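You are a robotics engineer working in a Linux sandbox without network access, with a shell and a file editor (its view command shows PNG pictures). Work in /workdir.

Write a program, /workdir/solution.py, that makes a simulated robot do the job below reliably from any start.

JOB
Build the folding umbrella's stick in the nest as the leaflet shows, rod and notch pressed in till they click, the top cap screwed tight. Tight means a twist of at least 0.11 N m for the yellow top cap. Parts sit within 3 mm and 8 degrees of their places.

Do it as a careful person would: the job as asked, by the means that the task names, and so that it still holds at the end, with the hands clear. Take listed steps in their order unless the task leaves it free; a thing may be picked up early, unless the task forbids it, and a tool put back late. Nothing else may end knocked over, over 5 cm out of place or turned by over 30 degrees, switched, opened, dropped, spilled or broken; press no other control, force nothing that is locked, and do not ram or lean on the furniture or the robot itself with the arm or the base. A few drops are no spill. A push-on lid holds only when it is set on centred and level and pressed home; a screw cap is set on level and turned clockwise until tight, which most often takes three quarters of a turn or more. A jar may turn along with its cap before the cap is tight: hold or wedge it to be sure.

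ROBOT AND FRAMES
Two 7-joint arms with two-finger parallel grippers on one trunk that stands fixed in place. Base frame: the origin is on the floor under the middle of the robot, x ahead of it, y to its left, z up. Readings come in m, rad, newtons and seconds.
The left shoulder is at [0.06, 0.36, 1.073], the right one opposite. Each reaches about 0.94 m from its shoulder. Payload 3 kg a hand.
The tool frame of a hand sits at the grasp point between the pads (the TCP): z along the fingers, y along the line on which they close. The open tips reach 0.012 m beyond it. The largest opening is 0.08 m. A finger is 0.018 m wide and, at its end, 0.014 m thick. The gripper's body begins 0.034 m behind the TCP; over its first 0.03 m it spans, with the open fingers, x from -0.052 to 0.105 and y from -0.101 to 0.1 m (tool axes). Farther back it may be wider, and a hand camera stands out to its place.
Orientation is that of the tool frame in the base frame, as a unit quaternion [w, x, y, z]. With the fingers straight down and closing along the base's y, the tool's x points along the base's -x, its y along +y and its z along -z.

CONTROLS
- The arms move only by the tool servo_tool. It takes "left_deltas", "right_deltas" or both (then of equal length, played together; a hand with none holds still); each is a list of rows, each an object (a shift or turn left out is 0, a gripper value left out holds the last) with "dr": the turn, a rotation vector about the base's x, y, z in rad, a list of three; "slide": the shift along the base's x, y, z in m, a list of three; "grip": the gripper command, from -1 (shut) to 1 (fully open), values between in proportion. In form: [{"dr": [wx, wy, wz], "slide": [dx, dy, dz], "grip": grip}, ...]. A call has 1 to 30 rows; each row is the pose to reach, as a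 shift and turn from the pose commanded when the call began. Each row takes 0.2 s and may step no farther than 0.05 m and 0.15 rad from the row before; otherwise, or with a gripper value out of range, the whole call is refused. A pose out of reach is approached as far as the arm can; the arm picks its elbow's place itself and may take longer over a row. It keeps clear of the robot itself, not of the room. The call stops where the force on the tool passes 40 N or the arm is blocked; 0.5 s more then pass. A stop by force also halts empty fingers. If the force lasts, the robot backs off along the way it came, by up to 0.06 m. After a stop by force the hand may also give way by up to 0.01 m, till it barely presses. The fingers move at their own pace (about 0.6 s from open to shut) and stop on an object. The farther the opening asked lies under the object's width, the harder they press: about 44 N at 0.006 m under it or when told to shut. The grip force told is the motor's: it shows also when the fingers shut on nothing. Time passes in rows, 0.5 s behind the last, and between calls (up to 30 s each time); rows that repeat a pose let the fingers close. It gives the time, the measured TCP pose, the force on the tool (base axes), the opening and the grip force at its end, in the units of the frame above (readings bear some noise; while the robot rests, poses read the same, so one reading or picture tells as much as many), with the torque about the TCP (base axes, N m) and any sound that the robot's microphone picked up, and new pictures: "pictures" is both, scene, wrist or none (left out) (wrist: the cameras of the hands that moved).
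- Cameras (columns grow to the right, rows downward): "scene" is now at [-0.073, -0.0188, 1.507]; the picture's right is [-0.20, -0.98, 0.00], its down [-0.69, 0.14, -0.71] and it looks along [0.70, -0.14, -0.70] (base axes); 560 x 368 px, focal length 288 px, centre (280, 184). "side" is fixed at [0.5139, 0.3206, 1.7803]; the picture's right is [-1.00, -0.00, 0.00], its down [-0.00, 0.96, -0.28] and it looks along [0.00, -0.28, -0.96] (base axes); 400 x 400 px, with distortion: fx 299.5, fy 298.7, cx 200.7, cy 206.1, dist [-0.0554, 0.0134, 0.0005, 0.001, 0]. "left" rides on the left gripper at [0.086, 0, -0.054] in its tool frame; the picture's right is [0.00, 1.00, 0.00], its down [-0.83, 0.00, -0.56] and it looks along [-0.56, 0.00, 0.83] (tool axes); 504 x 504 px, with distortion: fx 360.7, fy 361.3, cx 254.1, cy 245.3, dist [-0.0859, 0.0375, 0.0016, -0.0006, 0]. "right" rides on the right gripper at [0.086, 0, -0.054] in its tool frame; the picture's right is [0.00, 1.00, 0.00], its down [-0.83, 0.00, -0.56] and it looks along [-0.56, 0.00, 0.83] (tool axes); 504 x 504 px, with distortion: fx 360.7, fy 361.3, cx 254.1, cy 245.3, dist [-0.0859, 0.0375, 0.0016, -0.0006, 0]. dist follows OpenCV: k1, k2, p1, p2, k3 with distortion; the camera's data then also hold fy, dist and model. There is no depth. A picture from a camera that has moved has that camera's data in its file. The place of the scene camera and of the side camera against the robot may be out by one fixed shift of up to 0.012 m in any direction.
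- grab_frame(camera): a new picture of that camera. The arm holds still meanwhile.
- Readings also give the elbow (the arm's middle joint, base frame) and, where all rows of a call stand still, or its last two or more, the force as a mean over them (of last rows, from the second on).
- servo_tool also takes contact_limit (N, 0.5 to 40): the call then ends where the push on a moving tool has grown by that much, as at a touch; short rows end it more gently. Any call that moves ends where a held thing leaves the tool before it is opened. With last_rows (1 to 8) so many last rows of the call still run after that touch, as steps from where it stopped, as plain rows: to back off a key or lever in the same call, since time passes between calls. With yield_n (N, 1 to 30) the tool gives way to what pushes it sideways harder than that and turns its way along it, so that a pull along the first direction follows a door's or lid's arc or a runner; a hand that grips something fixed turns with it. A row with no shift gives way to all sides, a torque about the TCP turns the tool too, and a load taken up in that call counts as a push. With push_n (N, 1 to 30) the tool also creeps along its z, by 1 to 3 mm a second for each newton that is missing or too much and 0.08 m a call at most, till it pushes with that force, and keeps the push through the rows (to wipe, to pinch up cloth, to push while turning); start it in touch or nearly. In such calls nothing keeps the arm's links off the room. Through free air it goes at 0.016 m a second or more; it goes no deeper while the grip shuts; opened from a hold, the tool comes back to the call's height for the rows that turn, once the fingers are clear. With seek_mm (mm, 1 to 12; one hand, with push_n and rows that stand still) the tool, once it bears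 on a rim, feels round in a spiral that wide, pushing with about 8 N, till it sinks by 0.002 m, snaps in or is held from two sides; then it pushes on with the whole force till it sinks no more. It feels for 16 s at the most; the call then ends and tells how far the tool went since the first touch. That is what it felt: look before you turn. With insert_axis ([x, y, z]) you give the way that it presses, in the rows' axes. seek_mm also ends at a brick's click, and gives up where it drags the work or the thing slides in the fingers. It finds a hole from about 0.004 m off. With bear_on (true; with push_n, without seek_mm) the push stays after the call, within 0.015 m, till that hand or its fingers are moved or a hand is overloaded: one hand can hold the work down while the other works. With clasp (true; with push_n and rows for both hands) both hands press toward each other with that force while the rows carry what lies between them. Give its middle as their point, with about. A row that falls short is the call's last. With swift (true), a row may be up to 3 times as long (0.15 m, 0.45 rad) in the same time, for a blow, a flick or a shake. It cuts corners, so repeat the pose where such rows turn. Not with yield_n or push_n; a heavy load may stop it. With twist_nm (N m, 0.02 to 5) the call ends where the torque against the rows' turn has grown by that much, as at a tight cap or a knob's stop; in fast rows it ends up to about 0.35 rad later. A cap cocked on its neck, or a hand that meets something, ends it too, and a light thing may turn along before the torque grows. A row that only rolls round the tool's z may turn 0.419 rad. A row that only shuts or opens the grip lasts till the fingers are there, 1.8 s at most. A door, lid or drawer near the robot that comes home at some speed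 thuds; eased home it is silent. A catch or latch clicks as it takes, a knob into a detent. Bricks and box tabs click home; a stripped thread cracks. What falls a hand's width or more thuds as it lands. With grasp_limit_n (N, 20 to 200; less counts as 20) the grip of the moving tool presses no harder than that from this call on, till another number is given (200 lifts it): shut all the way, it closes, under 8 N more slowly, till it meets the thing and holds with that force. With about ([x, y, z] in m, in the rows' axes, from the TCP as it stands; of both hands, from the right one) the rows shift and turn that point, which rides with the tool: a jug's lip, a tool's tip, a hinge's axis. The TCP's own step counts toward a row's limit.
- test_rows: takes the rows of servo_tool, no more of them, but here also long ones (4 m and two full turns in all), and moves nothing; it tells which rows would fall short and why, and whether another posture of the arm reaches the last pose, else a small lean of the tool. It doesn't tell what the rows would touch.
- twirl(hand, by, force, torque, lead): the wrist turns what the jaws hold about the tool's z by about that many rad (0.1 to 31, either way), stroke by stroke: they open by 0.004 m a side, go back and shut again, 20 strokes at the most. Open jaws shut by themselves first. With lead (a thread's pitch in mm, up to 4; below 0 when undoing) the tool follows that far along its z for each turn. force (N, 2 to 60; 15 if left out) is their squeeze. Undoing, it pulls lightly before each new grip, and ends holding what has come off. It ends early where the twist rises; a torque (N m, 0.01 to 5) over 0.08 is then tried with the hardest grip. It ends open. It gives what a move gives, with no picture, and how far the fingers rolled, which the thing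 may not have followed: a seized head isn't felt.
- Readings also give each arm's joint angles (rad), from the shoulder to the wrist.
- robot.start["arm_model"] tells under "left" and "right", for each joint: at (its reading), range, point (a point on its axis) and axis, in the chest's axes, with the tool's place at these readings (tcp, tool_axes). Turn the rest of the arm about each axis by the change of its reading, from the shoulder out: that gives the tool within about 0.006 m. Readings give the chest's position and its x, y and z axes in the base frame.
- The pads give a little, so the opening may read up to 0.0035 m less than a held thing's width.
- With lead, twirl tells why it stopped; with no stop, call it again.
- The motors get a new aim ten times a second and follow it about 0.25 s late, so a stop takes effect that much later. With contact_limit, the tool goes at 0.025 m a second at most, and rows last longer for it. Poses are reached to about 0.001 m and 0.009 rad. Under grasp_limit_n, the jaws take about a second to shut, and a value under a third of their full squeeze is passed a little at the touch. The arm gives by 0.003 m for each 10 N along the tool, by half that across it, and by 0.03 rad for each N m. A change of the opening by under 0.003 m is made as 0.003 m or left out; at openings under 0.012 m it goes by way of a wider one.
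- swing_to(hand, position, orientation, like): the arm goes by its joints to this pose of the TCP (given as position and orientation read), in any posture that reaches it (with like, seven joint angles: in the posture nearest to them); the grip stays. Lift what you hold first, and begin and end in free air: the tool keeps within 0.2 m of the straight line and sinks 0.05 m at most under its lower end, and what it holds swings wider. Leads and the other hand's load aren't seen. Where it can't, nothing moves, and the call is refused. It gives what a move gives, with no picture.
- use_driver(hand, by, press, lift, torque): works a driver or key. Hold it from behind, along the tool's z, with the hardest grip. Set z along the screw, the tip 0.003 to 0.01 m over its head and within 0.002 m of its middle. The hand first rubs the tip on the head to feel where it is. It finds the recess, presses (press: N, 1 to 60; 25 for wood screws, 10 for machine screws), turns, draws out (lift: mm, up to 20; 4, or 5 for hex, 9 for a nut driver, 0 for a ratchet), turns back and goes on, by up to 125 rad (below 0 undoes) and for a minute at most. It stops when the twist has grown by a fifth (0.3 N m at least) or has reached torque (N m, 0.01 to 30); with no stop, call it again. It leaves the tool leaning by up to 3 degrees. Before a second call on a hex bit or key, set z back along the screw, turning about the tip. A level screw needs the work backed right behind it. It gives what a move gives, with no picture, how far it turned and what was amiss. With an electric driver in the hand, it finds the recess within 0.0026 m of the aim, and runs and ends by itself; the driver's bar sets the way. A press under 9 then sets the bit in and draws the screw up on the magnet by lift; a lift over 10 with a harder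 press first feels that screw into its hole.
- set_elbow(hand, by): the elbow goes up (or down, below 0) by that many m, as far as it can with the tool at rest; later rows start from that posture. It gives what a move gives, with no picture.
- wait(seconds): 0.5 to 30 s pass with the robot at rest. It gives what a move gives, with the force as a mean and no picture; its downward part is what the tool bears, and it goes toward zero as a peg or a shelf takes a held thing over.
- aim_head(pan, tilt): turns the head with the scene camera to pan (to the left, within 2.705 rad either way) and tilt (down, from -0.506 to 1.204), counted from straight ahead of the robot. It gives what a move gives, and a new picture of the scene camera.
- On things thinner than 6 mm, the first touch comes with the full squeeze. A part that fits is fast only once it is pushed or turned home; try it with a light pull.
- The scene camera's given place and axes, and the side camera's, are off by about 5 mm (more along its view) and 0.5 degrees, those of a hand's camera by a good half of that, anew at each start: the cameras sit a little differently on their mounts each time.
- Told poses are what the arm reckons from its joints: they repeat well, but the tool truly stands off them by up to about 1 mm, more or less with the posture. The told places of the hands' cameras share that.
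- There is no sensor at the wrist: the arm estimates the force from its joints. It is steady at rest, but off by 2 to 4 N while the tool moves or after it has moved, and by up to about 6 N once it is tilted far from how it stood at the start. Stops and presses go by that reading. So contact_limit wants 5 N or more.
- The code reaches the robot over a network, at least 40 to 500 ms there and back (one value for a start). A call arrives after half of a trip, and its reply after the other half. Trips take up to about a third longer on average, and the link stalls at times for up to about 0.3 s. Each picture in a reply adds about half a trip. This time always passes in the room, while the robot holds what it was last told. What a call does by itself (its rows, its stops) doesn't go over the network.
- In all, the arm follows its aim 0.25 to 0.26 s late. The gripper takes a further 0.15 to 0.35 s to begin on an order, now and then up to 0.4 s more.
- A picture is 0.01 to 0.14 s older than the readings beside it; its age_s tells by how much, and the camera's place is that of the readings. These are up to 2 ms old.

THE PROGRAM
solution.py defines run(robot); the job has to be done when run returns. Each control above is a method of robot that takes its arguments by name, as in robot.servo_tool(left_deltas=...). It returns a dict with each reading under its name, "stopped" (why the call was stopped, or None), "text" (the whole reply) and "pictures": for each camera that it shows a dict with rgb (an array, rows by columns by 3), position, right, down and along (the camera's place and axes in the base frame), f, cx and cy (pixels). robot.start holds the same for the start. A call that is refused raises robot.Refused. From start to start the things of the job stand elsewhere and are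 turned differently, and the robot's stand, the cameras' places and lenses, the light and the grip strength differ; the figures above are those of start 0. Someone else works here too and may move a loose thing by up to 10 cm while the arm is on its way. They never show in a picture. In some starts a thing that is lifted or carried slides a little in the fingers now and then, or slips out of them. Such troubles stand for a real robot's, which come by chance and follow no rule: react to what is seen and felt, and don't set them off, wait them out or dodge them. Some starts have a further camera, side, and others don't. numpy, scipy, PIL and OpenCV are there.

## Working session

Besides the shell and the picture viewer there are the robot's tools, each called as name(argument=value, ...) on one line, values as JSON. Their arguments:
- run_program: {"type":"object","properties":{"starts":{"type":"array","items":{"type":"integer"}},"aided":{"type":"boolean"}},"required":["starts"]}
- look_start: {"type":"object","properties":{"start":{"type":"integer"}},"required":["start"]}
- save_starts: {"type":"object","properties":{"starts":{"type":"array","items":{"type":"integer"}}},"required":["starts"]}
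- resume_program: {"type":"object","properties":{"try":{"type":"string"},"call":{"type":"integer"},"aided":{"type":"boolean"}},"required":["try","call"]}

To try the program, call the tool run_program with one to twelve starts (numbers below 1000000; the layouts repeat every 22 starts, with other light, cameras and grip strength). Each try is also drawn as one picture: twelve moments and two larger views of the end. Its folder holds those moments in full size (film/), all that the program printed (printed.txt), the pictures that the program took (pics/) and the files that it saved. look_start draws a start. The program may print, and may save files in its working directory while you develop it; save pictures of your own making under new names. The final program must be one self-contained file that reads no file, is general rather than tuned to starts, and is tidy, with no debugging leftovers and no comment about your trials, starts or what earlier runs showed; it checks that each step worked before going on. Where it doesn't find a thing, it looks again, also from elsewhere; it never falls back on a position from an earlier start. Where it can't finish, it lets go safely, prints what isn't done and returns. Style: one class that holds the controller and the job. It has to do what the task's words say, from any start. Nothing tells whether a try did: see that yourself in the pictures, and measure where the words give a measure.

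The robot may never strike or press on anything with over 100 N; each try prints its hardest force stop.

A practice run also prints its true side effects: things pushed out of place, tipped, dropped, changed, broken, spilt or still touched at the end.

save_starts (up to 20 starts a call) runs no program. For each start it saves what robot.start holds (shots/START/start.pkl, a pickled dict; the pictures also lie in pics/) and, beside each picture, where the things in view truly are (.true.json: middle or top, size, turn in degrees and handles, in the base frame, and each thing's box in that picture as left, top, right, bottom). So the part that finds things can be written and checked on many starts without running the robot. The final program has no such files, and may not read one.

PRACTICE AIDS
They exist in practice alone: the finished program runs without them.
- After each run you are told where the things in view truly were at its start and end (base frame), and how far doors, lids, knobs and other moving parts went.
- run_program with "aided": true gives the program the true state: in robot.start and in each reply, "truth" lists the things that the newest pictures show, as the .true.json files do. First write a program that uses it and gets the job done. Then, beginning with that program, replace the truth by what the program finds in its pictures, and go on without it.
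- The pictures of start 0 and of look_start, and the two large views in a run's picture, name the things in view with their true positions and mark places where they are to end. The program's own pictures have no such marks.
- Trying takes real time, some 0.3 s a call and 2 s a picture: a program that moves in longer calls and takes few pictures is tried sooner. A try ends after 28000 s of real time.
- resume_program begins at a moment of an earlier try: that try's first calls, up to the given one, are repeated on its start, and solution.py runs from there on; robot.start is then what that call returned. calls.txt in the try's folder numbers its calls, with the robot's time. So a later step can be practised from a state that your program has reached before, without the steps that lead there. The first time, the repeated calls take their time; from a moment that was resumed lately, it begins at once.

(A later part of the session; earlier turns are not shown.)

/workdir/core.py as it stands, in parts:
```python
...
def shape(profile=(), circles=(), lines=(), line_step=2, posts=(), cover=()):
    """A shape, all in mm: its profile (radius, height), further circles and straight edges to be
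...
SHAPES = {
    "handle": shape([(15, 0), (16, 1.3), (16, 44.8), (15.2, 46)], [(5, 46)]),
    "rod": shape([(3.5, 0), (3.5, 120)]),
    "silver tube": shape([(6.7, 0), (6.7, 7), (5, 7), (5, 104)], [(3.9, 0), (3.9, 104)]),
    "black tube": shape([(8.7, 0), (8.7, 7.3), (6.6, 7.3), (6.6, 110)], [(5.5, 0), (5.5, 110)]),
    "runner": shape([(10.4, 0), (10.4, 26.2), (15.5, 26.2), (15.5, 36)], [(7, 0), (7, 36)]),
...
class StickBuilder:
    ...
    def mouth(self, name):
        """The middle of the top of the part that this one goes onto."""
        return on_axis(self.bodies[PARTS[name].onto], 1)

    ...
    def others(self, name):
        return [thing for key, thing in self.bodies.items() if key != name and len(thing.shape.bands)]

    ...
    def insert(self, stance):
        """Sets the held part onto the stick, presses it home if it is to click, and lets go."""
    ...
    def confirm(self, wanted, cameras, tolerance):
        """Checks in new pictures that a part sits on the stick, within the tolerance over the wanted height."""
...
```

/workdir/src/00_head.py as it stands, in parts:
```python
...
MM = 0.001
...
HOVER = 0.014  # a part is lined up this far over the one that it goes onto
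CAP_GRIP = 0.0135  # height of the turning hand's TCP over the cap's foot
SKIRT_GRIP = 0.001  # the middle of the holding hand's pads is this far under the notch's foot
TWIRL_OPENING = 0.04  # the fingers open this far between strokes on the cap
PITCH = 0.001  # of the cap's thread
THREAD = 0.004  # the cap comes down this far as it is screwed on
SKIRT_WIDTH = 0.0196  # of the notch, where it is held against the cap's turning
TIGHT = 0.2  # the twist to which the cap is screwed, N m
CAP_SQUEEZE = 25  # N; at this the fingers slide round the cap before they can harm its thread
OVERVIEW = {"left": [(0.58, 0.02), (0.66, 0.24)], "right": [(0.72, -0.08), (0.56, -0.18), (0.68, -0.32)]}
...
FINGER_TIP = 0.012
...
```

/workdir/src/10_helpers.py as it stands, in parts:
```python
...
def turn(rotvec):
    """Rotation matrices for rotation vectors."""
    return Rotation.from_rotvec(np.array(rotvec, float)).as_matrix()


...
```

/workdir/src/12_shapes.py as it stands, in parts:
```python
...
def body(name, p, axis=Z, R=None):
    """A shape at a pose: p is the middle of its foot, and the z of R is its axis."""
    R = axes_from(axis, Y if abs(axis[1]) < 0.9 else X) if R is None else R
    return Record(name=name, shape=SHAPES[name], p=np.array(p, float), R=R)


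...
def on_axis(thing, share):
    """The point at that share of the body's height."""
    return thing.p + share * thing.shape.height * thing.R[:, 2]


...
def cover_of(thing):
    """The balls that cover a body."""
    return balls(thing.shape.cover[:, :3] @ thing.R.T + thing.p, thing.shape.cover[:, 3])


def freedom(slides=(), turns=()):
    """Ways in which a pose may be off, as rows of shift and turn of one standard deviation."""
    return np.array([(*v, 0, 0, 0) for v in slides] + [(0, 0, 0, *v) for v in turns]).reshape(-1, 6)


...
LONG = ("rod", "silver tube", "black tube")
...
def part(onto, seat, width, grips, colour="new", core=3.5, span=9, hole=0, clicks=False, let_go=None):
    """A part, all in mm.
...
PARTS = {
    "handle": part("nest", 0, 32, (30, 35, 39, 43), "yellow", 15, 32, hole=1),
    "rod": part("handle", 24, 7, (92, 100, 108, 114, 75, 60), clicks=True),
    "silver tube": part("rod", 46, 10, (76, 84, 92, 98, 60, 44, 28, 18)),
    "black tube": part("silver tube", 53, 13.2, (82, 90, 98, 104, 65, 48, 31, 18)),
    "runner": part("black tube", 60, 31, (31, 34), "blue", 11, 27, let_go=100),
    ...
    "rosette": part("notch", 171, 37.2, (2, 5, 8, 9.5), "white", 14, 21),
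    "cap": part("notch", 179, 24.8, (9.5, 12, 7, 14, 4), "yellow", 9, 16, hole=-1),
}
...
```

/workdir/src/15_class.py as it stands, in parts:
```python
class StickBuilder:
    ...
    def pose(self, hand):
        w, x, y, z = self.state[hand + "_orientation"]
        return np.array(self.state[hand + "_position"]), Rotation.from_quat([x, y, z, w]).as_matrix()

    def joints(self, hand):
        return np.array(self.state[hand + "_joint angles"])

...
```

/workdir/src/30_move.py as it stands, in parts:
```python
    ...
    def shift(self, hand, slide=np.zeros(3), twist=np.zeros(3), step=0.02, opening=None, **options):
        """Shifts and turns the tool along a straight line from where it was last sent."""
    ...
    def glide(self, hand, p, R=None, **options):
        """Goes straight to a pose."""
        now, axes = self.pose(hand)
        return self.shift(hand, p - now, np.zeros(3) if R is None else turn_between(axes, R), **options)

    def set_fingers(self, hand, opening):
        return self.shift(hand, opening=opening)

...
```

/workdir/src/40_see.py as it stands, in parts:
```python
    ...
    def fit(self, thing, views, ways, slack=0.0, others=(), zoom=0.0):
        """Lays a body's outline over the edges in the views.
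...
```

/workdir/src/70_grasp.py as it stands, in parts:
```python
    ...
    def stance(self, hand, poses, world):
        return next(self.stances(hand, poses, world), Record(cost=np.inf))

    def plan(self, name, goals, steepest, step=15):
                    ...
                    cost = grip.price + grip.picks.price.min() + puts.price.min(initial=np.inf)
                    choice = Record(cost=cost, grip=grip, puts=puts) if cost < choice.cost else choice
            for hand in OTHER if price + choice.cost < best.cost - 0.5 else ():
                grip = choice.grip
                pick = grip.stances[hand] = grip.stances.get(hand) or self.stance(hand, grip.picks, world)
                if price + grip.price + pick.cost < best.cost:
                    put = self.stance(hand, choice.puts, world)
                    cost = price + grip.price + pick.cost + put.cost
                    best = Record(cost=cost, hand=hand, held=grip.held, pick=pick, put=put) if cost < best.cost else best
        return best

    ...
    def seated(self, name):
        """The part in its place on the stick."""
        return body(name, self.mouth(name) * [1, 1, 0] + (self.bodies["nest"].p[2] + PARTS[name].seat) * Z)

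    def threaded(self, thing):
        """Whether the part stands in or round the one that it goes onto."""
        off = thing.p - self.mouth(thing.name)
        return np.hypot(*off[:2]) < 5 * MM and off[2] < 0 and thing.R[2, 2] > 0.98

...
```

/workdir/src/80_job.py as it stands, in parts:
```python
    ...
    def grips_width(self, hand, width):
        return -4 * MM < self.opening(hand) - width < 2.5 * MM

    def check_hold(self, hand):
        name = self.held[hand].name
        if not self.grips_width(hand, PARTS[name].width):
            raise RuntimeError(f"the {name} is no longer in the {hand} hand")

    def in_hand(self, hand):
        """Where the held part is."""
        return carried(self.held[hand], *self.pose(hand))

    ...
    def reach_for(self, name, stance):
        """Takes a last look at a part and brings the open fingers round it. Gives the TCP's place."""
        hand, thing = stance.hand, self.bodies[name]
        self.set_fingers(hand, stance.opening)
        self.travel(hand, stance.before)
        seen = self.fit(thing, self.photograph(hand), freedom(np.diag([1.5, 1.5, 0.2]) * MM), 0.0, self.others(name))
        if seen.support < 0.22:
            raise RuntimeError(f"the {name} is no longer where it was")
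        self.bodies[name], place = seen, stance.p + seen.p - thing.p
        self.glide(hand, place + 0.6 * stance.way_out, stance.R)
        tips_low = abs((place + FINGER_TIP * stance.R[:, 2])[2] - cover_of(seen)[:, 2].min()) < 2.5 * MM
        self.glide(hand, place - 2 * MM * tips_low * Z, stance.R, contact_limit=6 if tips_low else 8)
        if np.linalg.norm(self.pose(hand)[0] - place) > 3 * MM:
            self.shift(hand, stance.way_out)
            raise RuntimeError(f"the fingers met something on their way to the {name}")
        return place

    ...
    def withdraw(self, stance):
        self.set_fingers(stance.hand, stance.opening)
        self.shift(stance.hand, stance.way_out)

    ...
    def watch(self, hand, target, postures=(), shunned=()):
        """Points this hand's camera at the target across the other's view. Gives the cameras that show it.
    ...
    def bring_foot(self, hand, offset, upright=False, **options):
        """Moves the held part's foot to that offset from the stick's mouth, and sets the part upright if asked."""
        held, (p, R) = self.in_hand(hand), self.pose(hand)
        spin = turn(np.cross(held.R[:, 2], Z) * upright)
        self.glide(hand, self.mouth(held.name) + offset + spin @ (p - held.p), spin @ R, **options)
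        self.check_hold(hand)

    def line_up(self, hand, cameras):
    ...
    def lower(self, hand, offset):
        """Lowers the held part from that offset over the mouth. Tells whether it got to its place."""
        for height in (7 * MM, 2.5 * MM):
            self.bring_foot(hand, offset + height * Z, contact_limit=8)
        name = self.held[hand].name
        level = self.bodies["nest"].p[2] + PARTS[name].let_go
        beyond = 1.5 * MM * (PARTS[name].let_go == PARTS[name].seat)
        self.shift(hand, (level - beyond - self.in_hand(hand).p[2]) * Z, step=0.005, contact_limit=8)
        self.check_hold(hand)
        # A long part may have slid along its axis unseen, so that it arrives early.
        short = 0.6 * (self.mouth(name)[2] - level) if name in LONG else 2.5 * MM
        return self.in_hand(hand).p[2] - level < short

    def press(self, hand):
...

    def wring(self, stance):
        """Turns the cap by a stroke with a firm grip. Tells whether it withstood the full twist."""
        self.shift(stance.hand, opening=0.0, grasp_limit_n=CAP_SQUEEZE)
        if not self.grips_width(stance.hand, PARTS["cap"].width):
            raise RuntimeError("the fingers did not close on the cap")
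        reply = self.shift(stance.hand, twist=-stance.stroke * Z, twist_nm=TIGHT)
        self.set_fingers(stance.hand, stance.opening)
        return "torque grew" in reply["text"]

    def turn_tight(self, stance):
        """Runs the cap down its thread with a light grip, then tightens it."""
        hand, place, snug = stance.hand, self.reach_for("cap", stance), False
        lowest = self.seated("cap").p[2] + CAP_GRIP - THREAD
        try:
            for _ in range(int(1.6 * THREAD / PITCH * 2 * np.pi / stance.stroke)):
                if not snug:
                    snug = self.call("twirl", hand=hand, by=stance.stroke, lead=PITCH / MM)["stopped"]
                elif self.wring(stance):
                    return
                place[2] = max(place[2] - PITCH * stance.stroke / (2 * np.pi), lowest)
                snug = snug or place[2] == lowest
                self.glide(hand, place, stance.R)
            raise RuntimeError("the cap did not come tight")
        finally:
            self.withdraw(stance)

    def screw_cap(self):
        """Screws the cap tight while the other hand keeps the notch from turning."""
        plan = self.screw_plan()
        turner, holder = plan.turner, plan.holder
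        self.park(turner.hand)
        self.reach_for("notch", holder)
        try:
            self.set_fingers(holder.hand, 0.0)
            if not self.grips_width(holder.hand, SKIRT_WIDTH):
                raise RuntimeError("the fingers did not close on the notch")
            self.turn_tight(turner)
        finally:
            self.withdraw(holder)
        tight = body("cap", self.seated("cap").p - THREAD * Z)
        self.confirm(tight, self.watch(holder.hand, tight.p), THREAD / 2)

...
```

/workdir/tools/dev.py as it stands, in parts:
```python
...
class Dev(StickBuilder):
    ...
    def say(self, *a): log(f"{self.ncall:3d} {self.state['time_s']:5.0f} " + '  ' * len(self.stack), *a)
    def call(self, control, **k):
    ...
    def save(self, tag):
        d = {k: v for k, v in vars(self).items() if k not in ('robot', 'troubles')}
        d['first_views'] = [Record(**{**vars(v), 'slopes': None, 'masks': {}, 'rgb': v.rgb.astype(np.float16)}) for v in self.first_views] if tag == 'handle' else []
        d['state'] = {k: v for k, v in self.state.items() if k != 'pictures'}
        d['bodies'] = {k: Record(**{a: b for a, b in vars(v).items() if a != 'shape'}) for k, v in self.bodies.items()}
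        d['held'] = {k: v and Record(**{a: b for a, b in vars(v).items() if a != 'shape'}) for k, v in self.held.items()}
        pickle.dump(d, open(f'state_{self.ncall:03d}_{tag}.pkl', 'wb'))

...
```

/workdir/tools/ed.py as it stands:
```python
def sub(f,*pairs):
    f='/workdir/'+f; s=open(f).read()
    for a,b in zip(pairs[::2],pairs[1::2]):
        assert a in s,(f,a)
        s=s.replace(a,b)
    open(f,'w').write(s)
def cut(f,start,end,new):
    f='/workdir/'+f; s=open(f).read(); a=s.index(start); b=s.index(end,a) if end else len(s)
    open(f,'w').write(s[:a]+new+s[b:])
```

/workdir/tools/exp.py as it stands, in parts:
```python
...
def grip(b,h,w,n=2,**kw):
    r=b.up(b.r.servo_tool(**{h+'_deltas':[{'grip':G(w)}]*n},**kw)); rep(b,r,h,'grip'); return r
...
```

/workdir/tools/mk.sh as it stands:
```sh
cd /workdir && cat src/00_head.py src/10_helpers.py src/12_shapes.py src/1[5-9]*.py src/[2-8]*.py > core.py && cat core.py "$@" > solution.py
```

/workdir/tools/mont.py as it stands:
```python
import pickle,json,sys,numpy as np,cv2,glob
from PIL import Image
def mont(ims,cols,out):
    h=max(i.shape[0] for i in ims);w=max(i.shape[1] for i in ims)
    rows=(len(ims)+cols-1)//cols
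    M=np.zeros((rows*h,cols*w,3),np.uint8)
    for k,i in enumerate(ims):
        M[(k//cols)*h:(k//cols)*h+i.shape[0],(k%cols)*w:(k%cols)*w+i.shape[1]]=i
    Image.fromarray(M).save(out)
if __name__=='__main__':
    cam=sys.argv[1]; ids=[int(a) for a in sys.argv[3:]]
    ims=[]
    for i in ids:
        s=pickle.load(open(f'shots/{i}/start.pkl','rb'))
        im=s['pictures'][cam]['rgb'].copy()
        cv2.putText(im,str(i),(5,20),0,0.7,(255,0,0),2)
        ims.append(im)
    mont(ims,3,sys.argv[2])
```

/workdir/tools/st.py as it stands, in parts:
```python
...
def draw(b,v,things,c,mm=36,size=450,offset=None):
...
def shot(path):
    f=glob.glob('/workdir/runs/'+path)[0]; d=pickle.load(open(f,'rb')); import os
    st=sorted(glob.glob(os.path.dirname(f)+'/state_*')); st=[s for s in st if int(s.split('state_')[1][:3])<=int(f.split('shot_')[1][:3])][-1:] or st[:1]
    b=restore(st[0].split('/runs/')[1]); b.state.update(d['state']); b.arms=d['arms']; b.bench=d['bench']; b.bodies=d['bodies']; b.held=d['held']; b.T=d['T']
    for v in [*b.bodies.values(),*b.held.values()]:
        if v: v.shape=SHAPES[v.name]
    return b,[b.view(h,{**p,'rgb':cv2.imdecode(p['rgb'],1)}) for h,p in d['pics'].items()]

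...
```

```bash
cd /workdir && cat > /tmp/c.py <<'E'
import sys; sys.path.insert(0,'/workdir/tools')
from st import *
ims=[]
for r in ('030_start19/shot_340*','030_start5/shot_412*','030_start12/shot_322*'):
    b,vs=shot(r); nest=b.bodies['nest']
    w=body('cap',b.mouth('cap')*[1,1,0]+(nest.p[2]+.175)*Z)
    stick=b.fit(body(7,nest.p,R=nest.R),vs,freedom(np.diag([.5,.5,.1])*MM,[.006*X,.006*Y]),1.5,[w],.005)
    for v,o in zip(vs,stick.offsets): v.offset=o
    seen=b.fit(w,vs,freedom(np.diag([1,1,.01])*MM,[.01*X,.01*Y]),.5,b.others('cap'),.01)
    for v,o in list(zip(vs,seen.offsets))[::-1][:1]:
        ims+= [draw(b,v,[],on_axis(w,.3),22,400,o),draw(b,v,[seen,b.bodies['rosette']],on_axis(w,.3),22,400,o)]
Image.fromarray(np.vstack([np.hstack(ims[0::2]),np.hstack(ims[1::2])])).save('/workdir/v/a.png')
E
python3 /tmp/c.py
```

```text
(no output)
```

View /workdir/v/a.png

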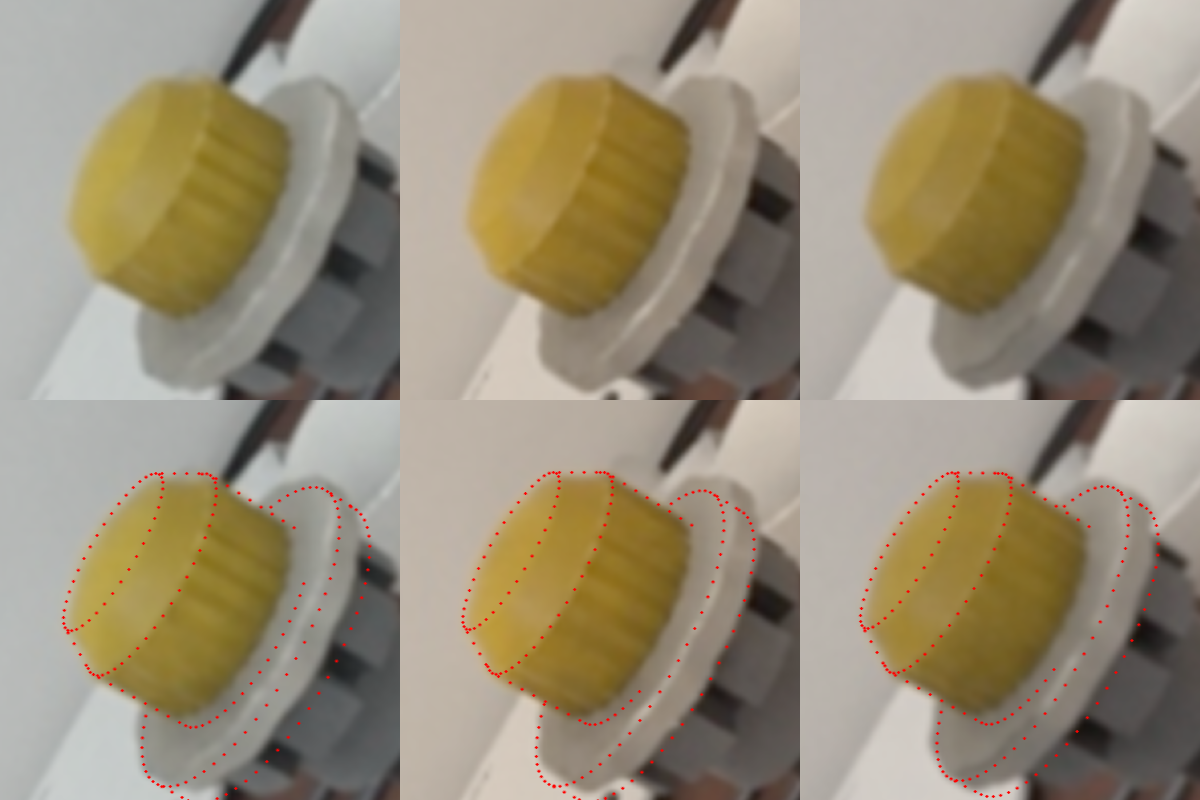

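```bash
cd /workdir && cat > /tmp/c.py <<'E'
import sys; sys.path.insert(0,'/workdir/tools')
from st import *
import core, os
data=[]
for d in sorted(glob.glob('/workdir/runs/026*')+glob.glob('/workdir/runs/030*')):
    fs=sorted(glob.glob(d+'/shot_*confirm.pkl'))[-2:]
    for f,z in zip(fs,(.1782,.175)):
        b,vs=shot(f.split('/runs/')[1]); nest=b.bodies['nest']
        w=body('cap',b.mouth('cap')*[1,1,0]+(nest.p[2]+z)*Z)
        stick=b.fit(body(7,nest.p,R=nest.R),vs,freedom(np.diag([.5,.5,.1])*MM,[.006*X,.006*Y]),1.5,[w],.005)
        for v,o in zip(vs,stick.offsets): v.offset=o
        data.append((b,vs,w.p))
for prof in ([(12.4,0),(12.4,12),(9.6,16.8)],[(12.4,0),(12.4,11),(9.6,15.5)],[(12.2,0),(12.2,11),(9.2,15.5)],[(12.2,0),(12.2,10.5),(9.2,15)],[(12.2,0),(12.2,11.5),(9.2,16)],[(12.4,0),(12.4,11.5),(9.2,15.6),(0.1,16.8)],[(12.4,0),(12.4,11),(9.2,15.2),(0.1,16.8)]):
    core.SHAPES['cap']=shape(prof,[(3,0)]); out=[]
    for b,vs,p in data:
        s=b.fit(body('cap',p),vs,freedom(np.diag([1,1,1.5])*MM,[.01*X,.01*Y]),.5,[t for t in b.others('cap') if t.name!='rosette'],.01)
        out.append((s.support,(s.p-p)[2]*1000))
    o=np.array(out); print(prof,'rest',o[0::2].mean(0),o[0::2,1].std().round(2),'tight',o[1::2][:-3].mean(0),np.round(o[1::2,1],1))
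E
python3 /tmp/c.py
```

```text
[(12.4, 0), (12.4, 12), (9.6, 16.8)] rest [ 0.437 -0.51 ] 0.48 tight [ 0.495 -1.349] [-1.1 -1.7 -1.6 -1.  -1.3 -1.3 -1.5 -0.2 -1.4 -1.3]
[(12.4, 0), (12.4, 11), (9.6, 15.5)] rest [0.47  0.722] 0.36 tight [ 0.566 -0.129] [-0.1 -0.3 -0.3 -0.1  0.   0.  -0.2  1.4 -0.1  0.1]
[(12.2, 0), (12.2, 11), (9.2, 15.5)] rest [0.458 0.883] 0.35 tight [ 0.533 -0.07 ] [-0.  -0.3 -0.2 -0.   0.1  0.1 -0.1  1.4 -0.   0.1]
[(12.2, 0), (12.2, 10.5), (9.2, 15)] rest [0.498 1.241] 0.32 tight [0.581 0.306] [0.4 0.1 0.2 0.3 0.5 0.5 0.3 1.8 0.4 0.5]
[(12.2, 0), (12.2, 11.5), (9.2, 16)] rest [0.417 0.524] 0.46 tight [ 0.477 -0.476] [-0.5 -0.7 -0.6 -0.4 -0.4 -0.2 -0.5  0.8 -0.5 -0.2]
[(12.4, 0), (12.4, 11.5), (9.2, 15.6), (0.1, 16.8)] rest [0.418 0.717] 0.38 tight [ 0.481 -0.229] [-0.3 -0.4 -0.3 -0.3 -0.1  0.1 -0.3  0.9 -0.2  0.2]
[(12.4, 0), (12.4, 11), (9.2, 15.2), (0.1, 16.8)] rest [0.461 0.971] 0.35 tight [0.536 0.076] [ 0.1 -0.1 -0.   0.   0.3  0.2  0.1  1.6  0.1  0.3]
```

```bash
cd /workdir && python3 - <<'E'
import sys,re,glob; sys.path.insert(0,'tools')
from ed import *
cut('src/80_job.py','    def wring','    def screw_cap','''    def wring(self, stance):
        """Turns the cap by a stroke with a firm grip. Tells whether it withstood the twist from the outset."""
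        hand = stance.hand
        self.shift(hand, opening=0.0, grasp_limit_n=CAP_SQUEEZE)
        if not self.grips_width(hand, PARTS["cap"].width):
            raise RuntimeError("the fingers did not close on the cap")
        withstood = "torque grew" in self.shift(hand, twist=-0.25 * Z, twist_nm=TIGHT)["text"]
        self.glide(hand, self.pose(hand)[0], turn(-stance.stroke * Z) @ stance.R)
        self.set_fingers(hand, stance.opening)
        return withstood

    def turn_tight(self, stance):
        """Runs the cap down its thread, then wrings it till it has withstood the twist twice running."""
        hand, place, snug, proofs = stance.hand, self.reach_for("cap", stance), False, 0
        lowest, sink = self.seated("cap").p[2] + CAP_GRIP - THREAD, PITCH * stance.stroke / (2 * np.pi)
        try:
            for _ in range(int(1.8 * THREAD / sink)):
                if snug or place[2] < lowest + sink:
                    proofs = proofs + 1 if self.wring(stance) else 0
                else:
                    snug = self.call("twirl", hand=hand, by=stance.stroke, torque=TIGHT, lead=PITCH / MM)["stopped"]
                if proofs == 2:
                    return
                place[2] = max(place[2] - sink, lowest)
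                self.glide(hand, place, stance.R)
            raise RuntimeError("the cap did not come tight")
        finally:
            self.withdraw(stance)

''')
sub('src/80_job.py',
'''        tips_low = abs((place + FINGER_TIP * stance.R[:, 2])[2] - cover_of(seen)[:, 2].min()) < 2.5 * MM
        self.glide(hand, place - 2 * MM * tips_low * Z, stance.R, contact_limit=6 if tips_low else 8)
        if np.linalg.norm(self.pose(hand)[0] - place) > 3 * MM:
''','''        # Fingertips that come down to the level on which the part lies feel for that level.
        over_ground = (place + FINGER_TIP * stance.R[:, 2])[2] - cover_of(seen)[:, 2].min()
        beyond = 2 * MM * (abs(over_ground) < 2.5 * MM and not self.threaded(seen))
        self.glide(hand, place - beyond * Z, stance.R, contact_limit=6 if beyond else 8)
        if np.linalg.norm(self.pose(hand)[0] - place + beyond * Z) > 3 * MM + beyond:
''',
'''        self.glide(hand, self.mouth(held.name) + offset + spin @ (p - held.p), spin @ R, **options)
        self.check_hold(hand)
''','''        reply = self.glide(hand, self.mouth(held.name) + offset + spin @ (p - held.p), spin @ R, **options)
        self.check_hold(hand)
        # A long part may slide along its axis unseen; by as much as it did, it touches the mouth early.
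        early = self.in_hand(hand).p[2] - self.mouth(held.name)[2]
        if reply["stopped"] and held.name in LONG and early > 2 * MM:
            self.held[hand].p = self.held[hand].p - early * self.held[hand].R[:, 2]
''',
'''        """Lowers the held part from that offset over the mouth. Tells whether it got to its place."""''',
'''        """Lowers the held part from that offset over the mouth, as far as it goes. Tells whether it went in."""''',
'''        # A long part may have slid along its axis unseen, so that it arrives early.
        short = 0.6 * (self.mouth(name)[2] - level) if name in LONG else 2.5 * MM
        return self.in_hand(hand).p[2] - level < short
''','''        rim = self.mouth(name)[2]
        return rim - self.in_hand(hand).p[2] > (0.15 if name in LONG else 0.5) * (rim - level)
''',
'tight.p), THREAD / 2)','tight.p), 1.2 * MM)')
sub('src/00_head.py','CAP_GRIP = 0.0135','CAP_GRIP = 0.014','SKIRT_GRIP = 0.001','SKIRT_GRIP = 0.003','PITCH = 0.001','PITCH = 0.0008','THREAD = 0.004','THREAD = 0.0032',
'TIGHT = 0.2  # the twist to which the cap is screwed, N m','TIGHT = 0.16  # the twist that the cap has to withstand, N m',
'CAP_SQUEEZE = 25  # N; at this the fingers slide round the cap before they can harm its thread','CAP_SQUEEZE = 25  # N; with this the fingers slide round a tight cap before they can harm its thread')
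sub('src/12_shapes.py','[(12.4, 0), (12.4, 12), (9.6, 16.8)]','[(12.4, 0), (12.4, 10.8), (9.6, 15.3)]','part("notch", 179,','part("notch", 178.2,')
sub('src/70_grasp.py','''                    best = Record(cost=cost, hand=hand, held=grip.held, pick=pick, put=put) if cost < best.cost else best
''','''                    if cost < best.cost:
                        best = Record(cost=cost, hand=hand, held=grip.held, pick=pick, put=put)
''')
E
cat > /tmp/x.py <<'E'

def _withdraw(self, stance, f=Dev.withdraw):
    global CAP_SQUEEZE
    if hasattr(stance, 'stroke') and self.bodies['nest'].p[1] < 0.05:
        CAP_SQUEEZE = 200
        for _ in range(3):
            self.glide(stance.hand, self.pose(stance.hand)[0], stance.R); self.say('LADDER'); self.wring(stance)
    return f(self, stance)
Dev.withdraw = _withdraw
E
sh tools/mk.sh tools/dev.py /tmp/x.py; cat > /tmp/w.py <<'E'
import sys; sys.path.insert(0,'/workdir/tools')
from st import *
b,vs=shot('030_start19/shot_042*'); b.random=np.random.default_rng(0)
print(b.pose('right'), b.joints('right'), b.joints('left'))
calls=[]
b.set_fingers=lambda *a:None; b.follow=lambda *a:calls.append(a)
r0=b.route
def route(h,q):
    r=r0(h,q); print('route',q,bool(r)); return r
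b.route=route
print(b.watch('left',b.mouth('handle')+HOVER/2*Z))
E
python3 /tmp/w.py; grep plan runs/030_start19/log.txt | head -2
```

```text
(array([0.668, 0.031, 0.799]), array([[-0.614, -0.5  ,  0.611],
       [-0.354,  0.866,  0.353],
       [-0.706,  0.   , -0.708]])) [ 0.649  0.883 -0.073  1.881  0.038 -0.403  0.061] [-0.154 -0.527 -0.003  2.517  0.002  1.154  0.469]
['right']
 25    62    plan right stick cost 2.89 (0.16,1.64) lean -45 foot [21.21  0.   24.71] to [666.77  29.02 770.69] tilt 0 6s
 56   124    plan right stick cost 0.31 (0.14,0.17) lean 0 foot [ 0.   0.  95.5] to [670.63  29.38 857.71] tilt 0 2s
```

run_program(starts=[0,18,21,20], aided=true)

```text
start 0: the program ran to its end; ended at 820 s after 370 calls; force stops 0; side effects: none; picture: runs/031_start0/film.png
truly, at the start (base frame, m): yellow handle middle [0.574, -0.312, 0.743], turned 70.0 degrees; silver tube middle [0.76, -0.156, 0.784], turned -95.0 degrees; black tube middle [0.754, -0.215, 0.787], turned -95.0 degrees; blue runner middle [0.692, -0.278, 0.75], turned -107.0 degrees; white rosette middle [0.677, -0.209, 0.744], turned -95.0 degrees; thin inner rod middle [0.765, -0.096, 0.792], turned -95.0 degrees; grey notch middle [0.729, -0.353, 0.735], turned -63.0 degrees; yellow top cap middle [0.563, -0.159, 0.728], turned 45.0 degrees; handle nest middle [0.72, 0.03, 0.736], turned -90.0 degrees; stick leaflet middle [0.689, 0.355, 0.853], turned -84.0 degrees; stick parts board middle [0.717, -0.182, 0.737], turned -95.0 degrees; stretcher middle [0.828, 0.189, 0.721], turned to 0.0 degrees (shut 0.0, open 165.0)
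truly, at the end (base frame, m): yellow handle middle [0.72, 0.029, 0.761], turned 100.0 degrees; silver tube middle [0.72, 0.029, 0.836], turned -77.0 degrees; black tube middle [0.72, 0.029, 0.846], turned -77.0 degrees; blue runner middle [0.72, 0.029, 0.816], turned -98.0 degrees; white rosette middle [0.721, 0.03, 0.911], turned -152.0 degrees; thin inner rod middle [0.72, 0.029, 0.822], turned -81.0 degrees; grey notch middle [0.72, 0.029, 0.906], turned -20.0 degrees; yellow top cap middle [0.72, 0.029, 0.921], turned 49.0 degrees; stick leaflet middle [0.689, 0.355, 0.853], turned -84.0 degrees
truly, parts that move: stretcher turns from 0 (shut) to 165 (open) degrees: 0 at the start, 0 to 0 on the way, 0 at the end; stretcher turns from 0 (shut) to 165 (open) degrees: 0 at the start, 0 to 0 on the way, 0 at the end; stretcher turns from 0 (shut) to 165 (open) degrees: 0 at the start, 0 to 0 on the way, 0 at the end; stretcher turns from 0 (shut) to 165 (open) degrees: 0 at the start, 0 to 0 on the way, 0 at the end; stretcher turns from 0 (shut) to 165 (open) degrees: 0 at the start, 0 to 0 on the way, 0 at the end; handle of the blue end nippers turns from 0 (shut) to 15 (open) degrees: 15 at the start, 15 to 15 on the way, 15 at the end; spare end of the long tie wire turns from -130 (shut) to 130 (open) degrees: 0 at the start, 0 to 0 on the way, 0 at the end; spare end of the long tie wire turns from -130 (shut) to 130 (open) degrees: 0 at the start, 0 to 0 on the way, 0 at the end
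Trying again: the notch is no longer where it was.
The stick is built and its cap is tight.

start 18: the program ran to its end; ended at 896 s after 347 calls; force stops 0; side effects: none; picture: runs/031_start18/film.png
truly, at the start (base frame, m): yellow handle middle [0.641, -0.161, 0.743], turned 12.0 degrees; silver tube middle [0.805, -0.123, 0.784], turned -97.0 degrees; black tube middle [0.797, -0.182, 0.787], turned -97.0 degrees; blue runner middle [0.709, -0.318, 0.738], turned 158.0 degrees; white rosette middle [0.72, -0.172, 0.744], turned -97.0 degrees; thin inner rod middle [0.813, -0.063, 0.792], turned -97.0 degrees; grey notch middle [0.619, -0.254, 0.735], turned 176.0 degrees; yellow top cap middle [0.832, -0.281, 0.728], turned 49.0 degrees; handle nest middle [0.77, 0.08, 0.736], turned -90.0 degrees; stick leaflet middle [0.721, 0.379, 0.853], turned -89.0 degrees; stick parts board middle [0.762, -0.148, 0.737], turned -97.0 degrees
truly, at the end (base frame, m): yellow handle middle [0.77, 0.08, 0.761], turned 121.0 degrees; silver tube middle [0.77, 0.08, 0.836], turned -33.0 degrees; black tube middle [0.771, 0.08, 0.846], turned -69.0 degrees; blue runner middle [0.77, 0.08, 0.816], turned -161.0 degrees; white rosette middle [0.771, 0.08, 0.911], turned -82.0 degrees; grey notch middle [0.771, 0.079, 0.906], turned 179.0 degrees; yellow top cap middle [0.771, 0.079, 0.921], turned 97.0 degrees; stick leaflet middle [0.721, 0.379, 0.853], turned -89.0 degrees
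truly, parts that move: stretcher turns from 0 (shut) to 165 (open) degrees: 0 at the start, 0 to 0 on the way, 0 at the end; stretcher turns from 0 (shut) to 165 (open) degrees: 0 at the start, 0 to 0 on the way, 0 at the end; stretcher turns from 0 (shut) to 165 (open) degrees: 0 at the start, 0 to 0 on the way, 0 at the end; handle of the blue end nippers turns from 0 (shut) to 15 (open) degrees: 15 at the start, 15 to 15 on the way, 15 at the end; spare end of the long tie wire turns from -130 (shut) to 130 (open) degrees: 0 at the start, 0 to 0 on the way, 0 at the end; spare end of the long tie wire turns from -130 (shut) to 130 (open) degrees: 0 at the start, 0 to 0 on the way, 0 at the end; spare end of the long tie wire turns from -130 (shut) to 130 (open) degrees: 0 at the start, 0 to 0 on the way, 0 at the end; spare end of the long tie wire turns from -130 (shut) to 130 (open) degrees: 0 at the start, 0 to 0 on the way, 0 at the end
The stick is built and its cap is tight.

start 21: the program ran to its end; ended at 871 s after 386 calls; force stops 0; side effects: none; picture: runs/031_start21/film.png
truly, at the start (base frame, m): yellow handle middle [0.779, 0.086, 0.743], turned -77.0 degrees; silver tube middle [0.73, -0.02, 0.784], turned -90.0 degrees; black tube middle [0.73, -0.08, 0.787], turned -90.0 degrees; blue runner middle [0.593, -0.186, 0.738], turned -91.0 degrees; white rosette middle [0.652, -0.08, 0.744], turned -90.0 degrees; thin inner rod middle [0.73, 0.04, 0.792], turned -90.0 degrees; grey notch middle [0.593, 0.059, 0.735], turned 39.0 degrees; yellow top cap middle [0.785, -0.124, 0.728], turned -19.0 degrees; stick leaflet middle [0.689, 0.478, 0.853], turned -96.0 degrees; handle nest middle [0.72, 0.18, 0.736],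 turned -90.0 degrees; stretcher middle [0.828, 0.339, 0.721], turned to 0.0 degrees (shut 0.0, open 165.0); stretcher middle [0.846, 0.335, 0.721], turned to 0.0 degrees (shut 0.0, open 165.0); stick parts board middle [0.69, -0.05, 0.737], turned -90.0 degrees; stretcher middle [0.862, 0.331, 0.721], turned to 0.0 degrees (shut 0.0, open 165.0); umbrella rib middle [0.825, 0.484, 0.721], turned -90.0 degrees; umbrella rib middle [0.843, 0.48, 0.721], turned -90.0 degrees
truly, at the end (base frame, m): yellow handle middle [0.72, 0.18, 0.761], turned -6.0 degrees; silver tube middle [0.72, 0.18, 0.836], turned 21.0 degrees; black tube middle [0.72, 0.18, 0.846], turned -14.0 degrees; blue runner middle [0.72, 0.18, 0.816], turned 5.0 degrees; white rosette middle [0.72, 0.179, 0.911], turned -101.0 degrees; thin inner rod middle [0.72, 0.18, 0.822], turned -15.0 degrees; grey notch middle [0.72, 0.179, 0.906], turned 26.0 degrees; yellow top cap middle [0.72, 0.179, 0.921], turned -15.0 degrees; stick leaflet middle [0.689, 0.478, 0.853], turned -96.0 degrees
truly, parts that move: stretcher turns from 0 (shut) to 165 (open) degrees: 0 at the start, 0 to 0 on the way, 0 at the end; stretcher turns from 0 (shut) to 165 (open) degrees: 0 at the start, 0 to 0 on the way, 0 at the end; stretcher turns from 0 (shut) to 165 (open) degrees: 0 at the start, 0 to 0 on the way, 0 at the end; handle of the blue end nippers turns from 0 (shut) to 15 (open) degrees: 15 at the start, 15 to 15 on the way, 15 at the end; stretcher turns from 0 (shut) to 165 (open) degrees: 0 at the start, 0 to 0 on the way, 0 at the end; stretcher turns from 0 (shut) to 165 (open) degrees: 0 at the start, 0 to 0 on the way, 0 at the end; long tie wire turns from -130 (shut) to 130 (open) degrees: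 0 at the start, 0 to 0 on the way, 0 at the end; long tie wire turns from -130 (shut) to 130 (open) degrees: 0 at the start, 0 to 0 on the way, 0 at the end
The stick is built and its cap is tight.

start 20: the program ran to its end; ended at 1053 s after 433 calls; force stops 1, the hardest at 40 N; side effects: none; picture: runs/031_start20/film.png
truly, at the start (base frame, m): yellow handle middle [0.651, -0.32, 0.736], turned 2.0 degrees; silver tube middle [0.68, -0.12, 0.784], turned -90.0 degrees; black tube middle [0.68, -0.18, 0.787], turned -90.0 degrees; blue runner middle [0.74, -0.034, 0.738], turned -124.0 degrees; white rosette middle [0.602, -0.18, 0.744], turned -90.0 degrees; thin inner rod middle [0.68, -0.06, 0.792], turned -90.0 degrees; grey notch middle [0.529, -0.05, 0.735], turned 113.0 degrees; yellow top cap middle [0.729, -0.108, 0.728], turned -169.0 degrees; handle nest middle [0.67, 0.08, 0.736], turned -90.0 degrees; stick leaflet middle [0.619, 0.41, 0.853], turned -92.0 degrees; stretcher middle [0.778, 0.239, 0.721], turned to 0.0 degrees (shut 0.0, open 165.0); stretcher middle [0.796, 0.235, 0.721], turned to 0.0 degrees (shut 0.0, open 165.0); stretcher middle [0.812, 0.231, 0.721], turned to 0.0 degrees (shut 0.0, open 165.0); stretcher middle [0.83, 0.239, 0.721], turned to 0.0 degrees (shut 0.0, open 165.0); single notch middle [0.855, 0.07, 0.726], turned -90.0 degrees; stretcher middle [0.846, 0.235, 0.721], turned to 0.0 degrees (shut 0.0, open 165.0)
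truly, at the end (base frame, m): yellow handle middle [0.67, 0.08, 0.761], turned 143.0 degrees; black tube middle [0.67, 0.08, 0.846], turned -73.0 degrees; blue runner middle [0.669, 0.08, 0.816], turned -111.0 degrees; white rosette middle [0.67, 0.08, 0.911], turned -119.0 degrees; grey notch middle [0.67, 0.08, 0.906], turned 115.0 degrees; yellow top cap middle [0.669, 0.08, 0.921], turned -117.0 degrees; stick leaflet middle [0.619, 0.41, 0.853], turned -92.0 degrees
truly, parts that move: stretcher turns from 0 (shut) to 165 (open) degrees: 0 at the start, 0 to 0 on the way, 0 at the end; stretcher turns from 0 (shut) to 165 (open) degrees: 0 at the start, 0 to 0 on the way, 0 at the end; stretcher turns from 0 (shut) to 165 (open) degrees: 0 at the start, 0 to 0 on the way, 0 at the end; stretcher turns from 0 (shut) to 165 (open) degrees: 0 at the start, 0 to 0 on the way, 0 at the end; stretcher turns from 0 (shut) to 165 (open) degrees: 0 at the start, 0 to 0 on the way, 0 at the end; handle of the blue end nippers turns from 0 (shut) to 15 (open) degrees: 15 at the start, 15 to 15 on the way, 15 at the end; desk fan vanes turns from 0 (shut) to 180 (open) degrees: 0 at the start, 0 to 0 on the way, 0 at the end; stretcher turns from 0 (shut) to 165 (open) degrees: 0 at the start, 0 to 0 on the way, 0 at the end
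Trying again: the cap does not sit in its place.
The stick is built and its cap is tight.
```

```bash
cd /workdir; ls; ls tries 2>/dev/null | tail -20; cat tools/lg.sh; cat tools/sum.sh; cat tools/mk.sh
```

```text
core.py
pics
runs
shots
solution.py
src
start0
tools
v
# usage: lg.sh RUN [from-pattern] ; compact log
f=$(ls -d /workdir/runs/$1* | head -1)/log.txt
sed -n "/${2:-.}/,\$p" $f | sed 's/ lead 0.00//; s/true tilt//; s/servo_tool //; s/None \[\] //; s/np\.//g; s/   */ /g; s/\[ /[/g; s/ \]/]/g' | cut -c1-${3:-170}
# usage: sum.sh RUN ; key lines
for d in /workdir/runs/$1*; do r=$(basename $d); echo "## $r"; sh /workdir/tools/lg.sh $r '=====' 400 | grep -E "${2:-DROP|TROUBLE|STAGE|None|False|left the|Traceback|Error|crack|thud|^end}" | grep -v "heard: snap" | sed 's/stopped in row.*got//; s/; the commanded pose is now the measured one//' | cut -c1-${3:-170}; done
cd /workdir && cat src/00_head.py src/10_helpers.py src/12_shapes.py src/1[5-9]*.py src/[2-8]*.py > core.py && cat core.py "$@" > solution.py
```

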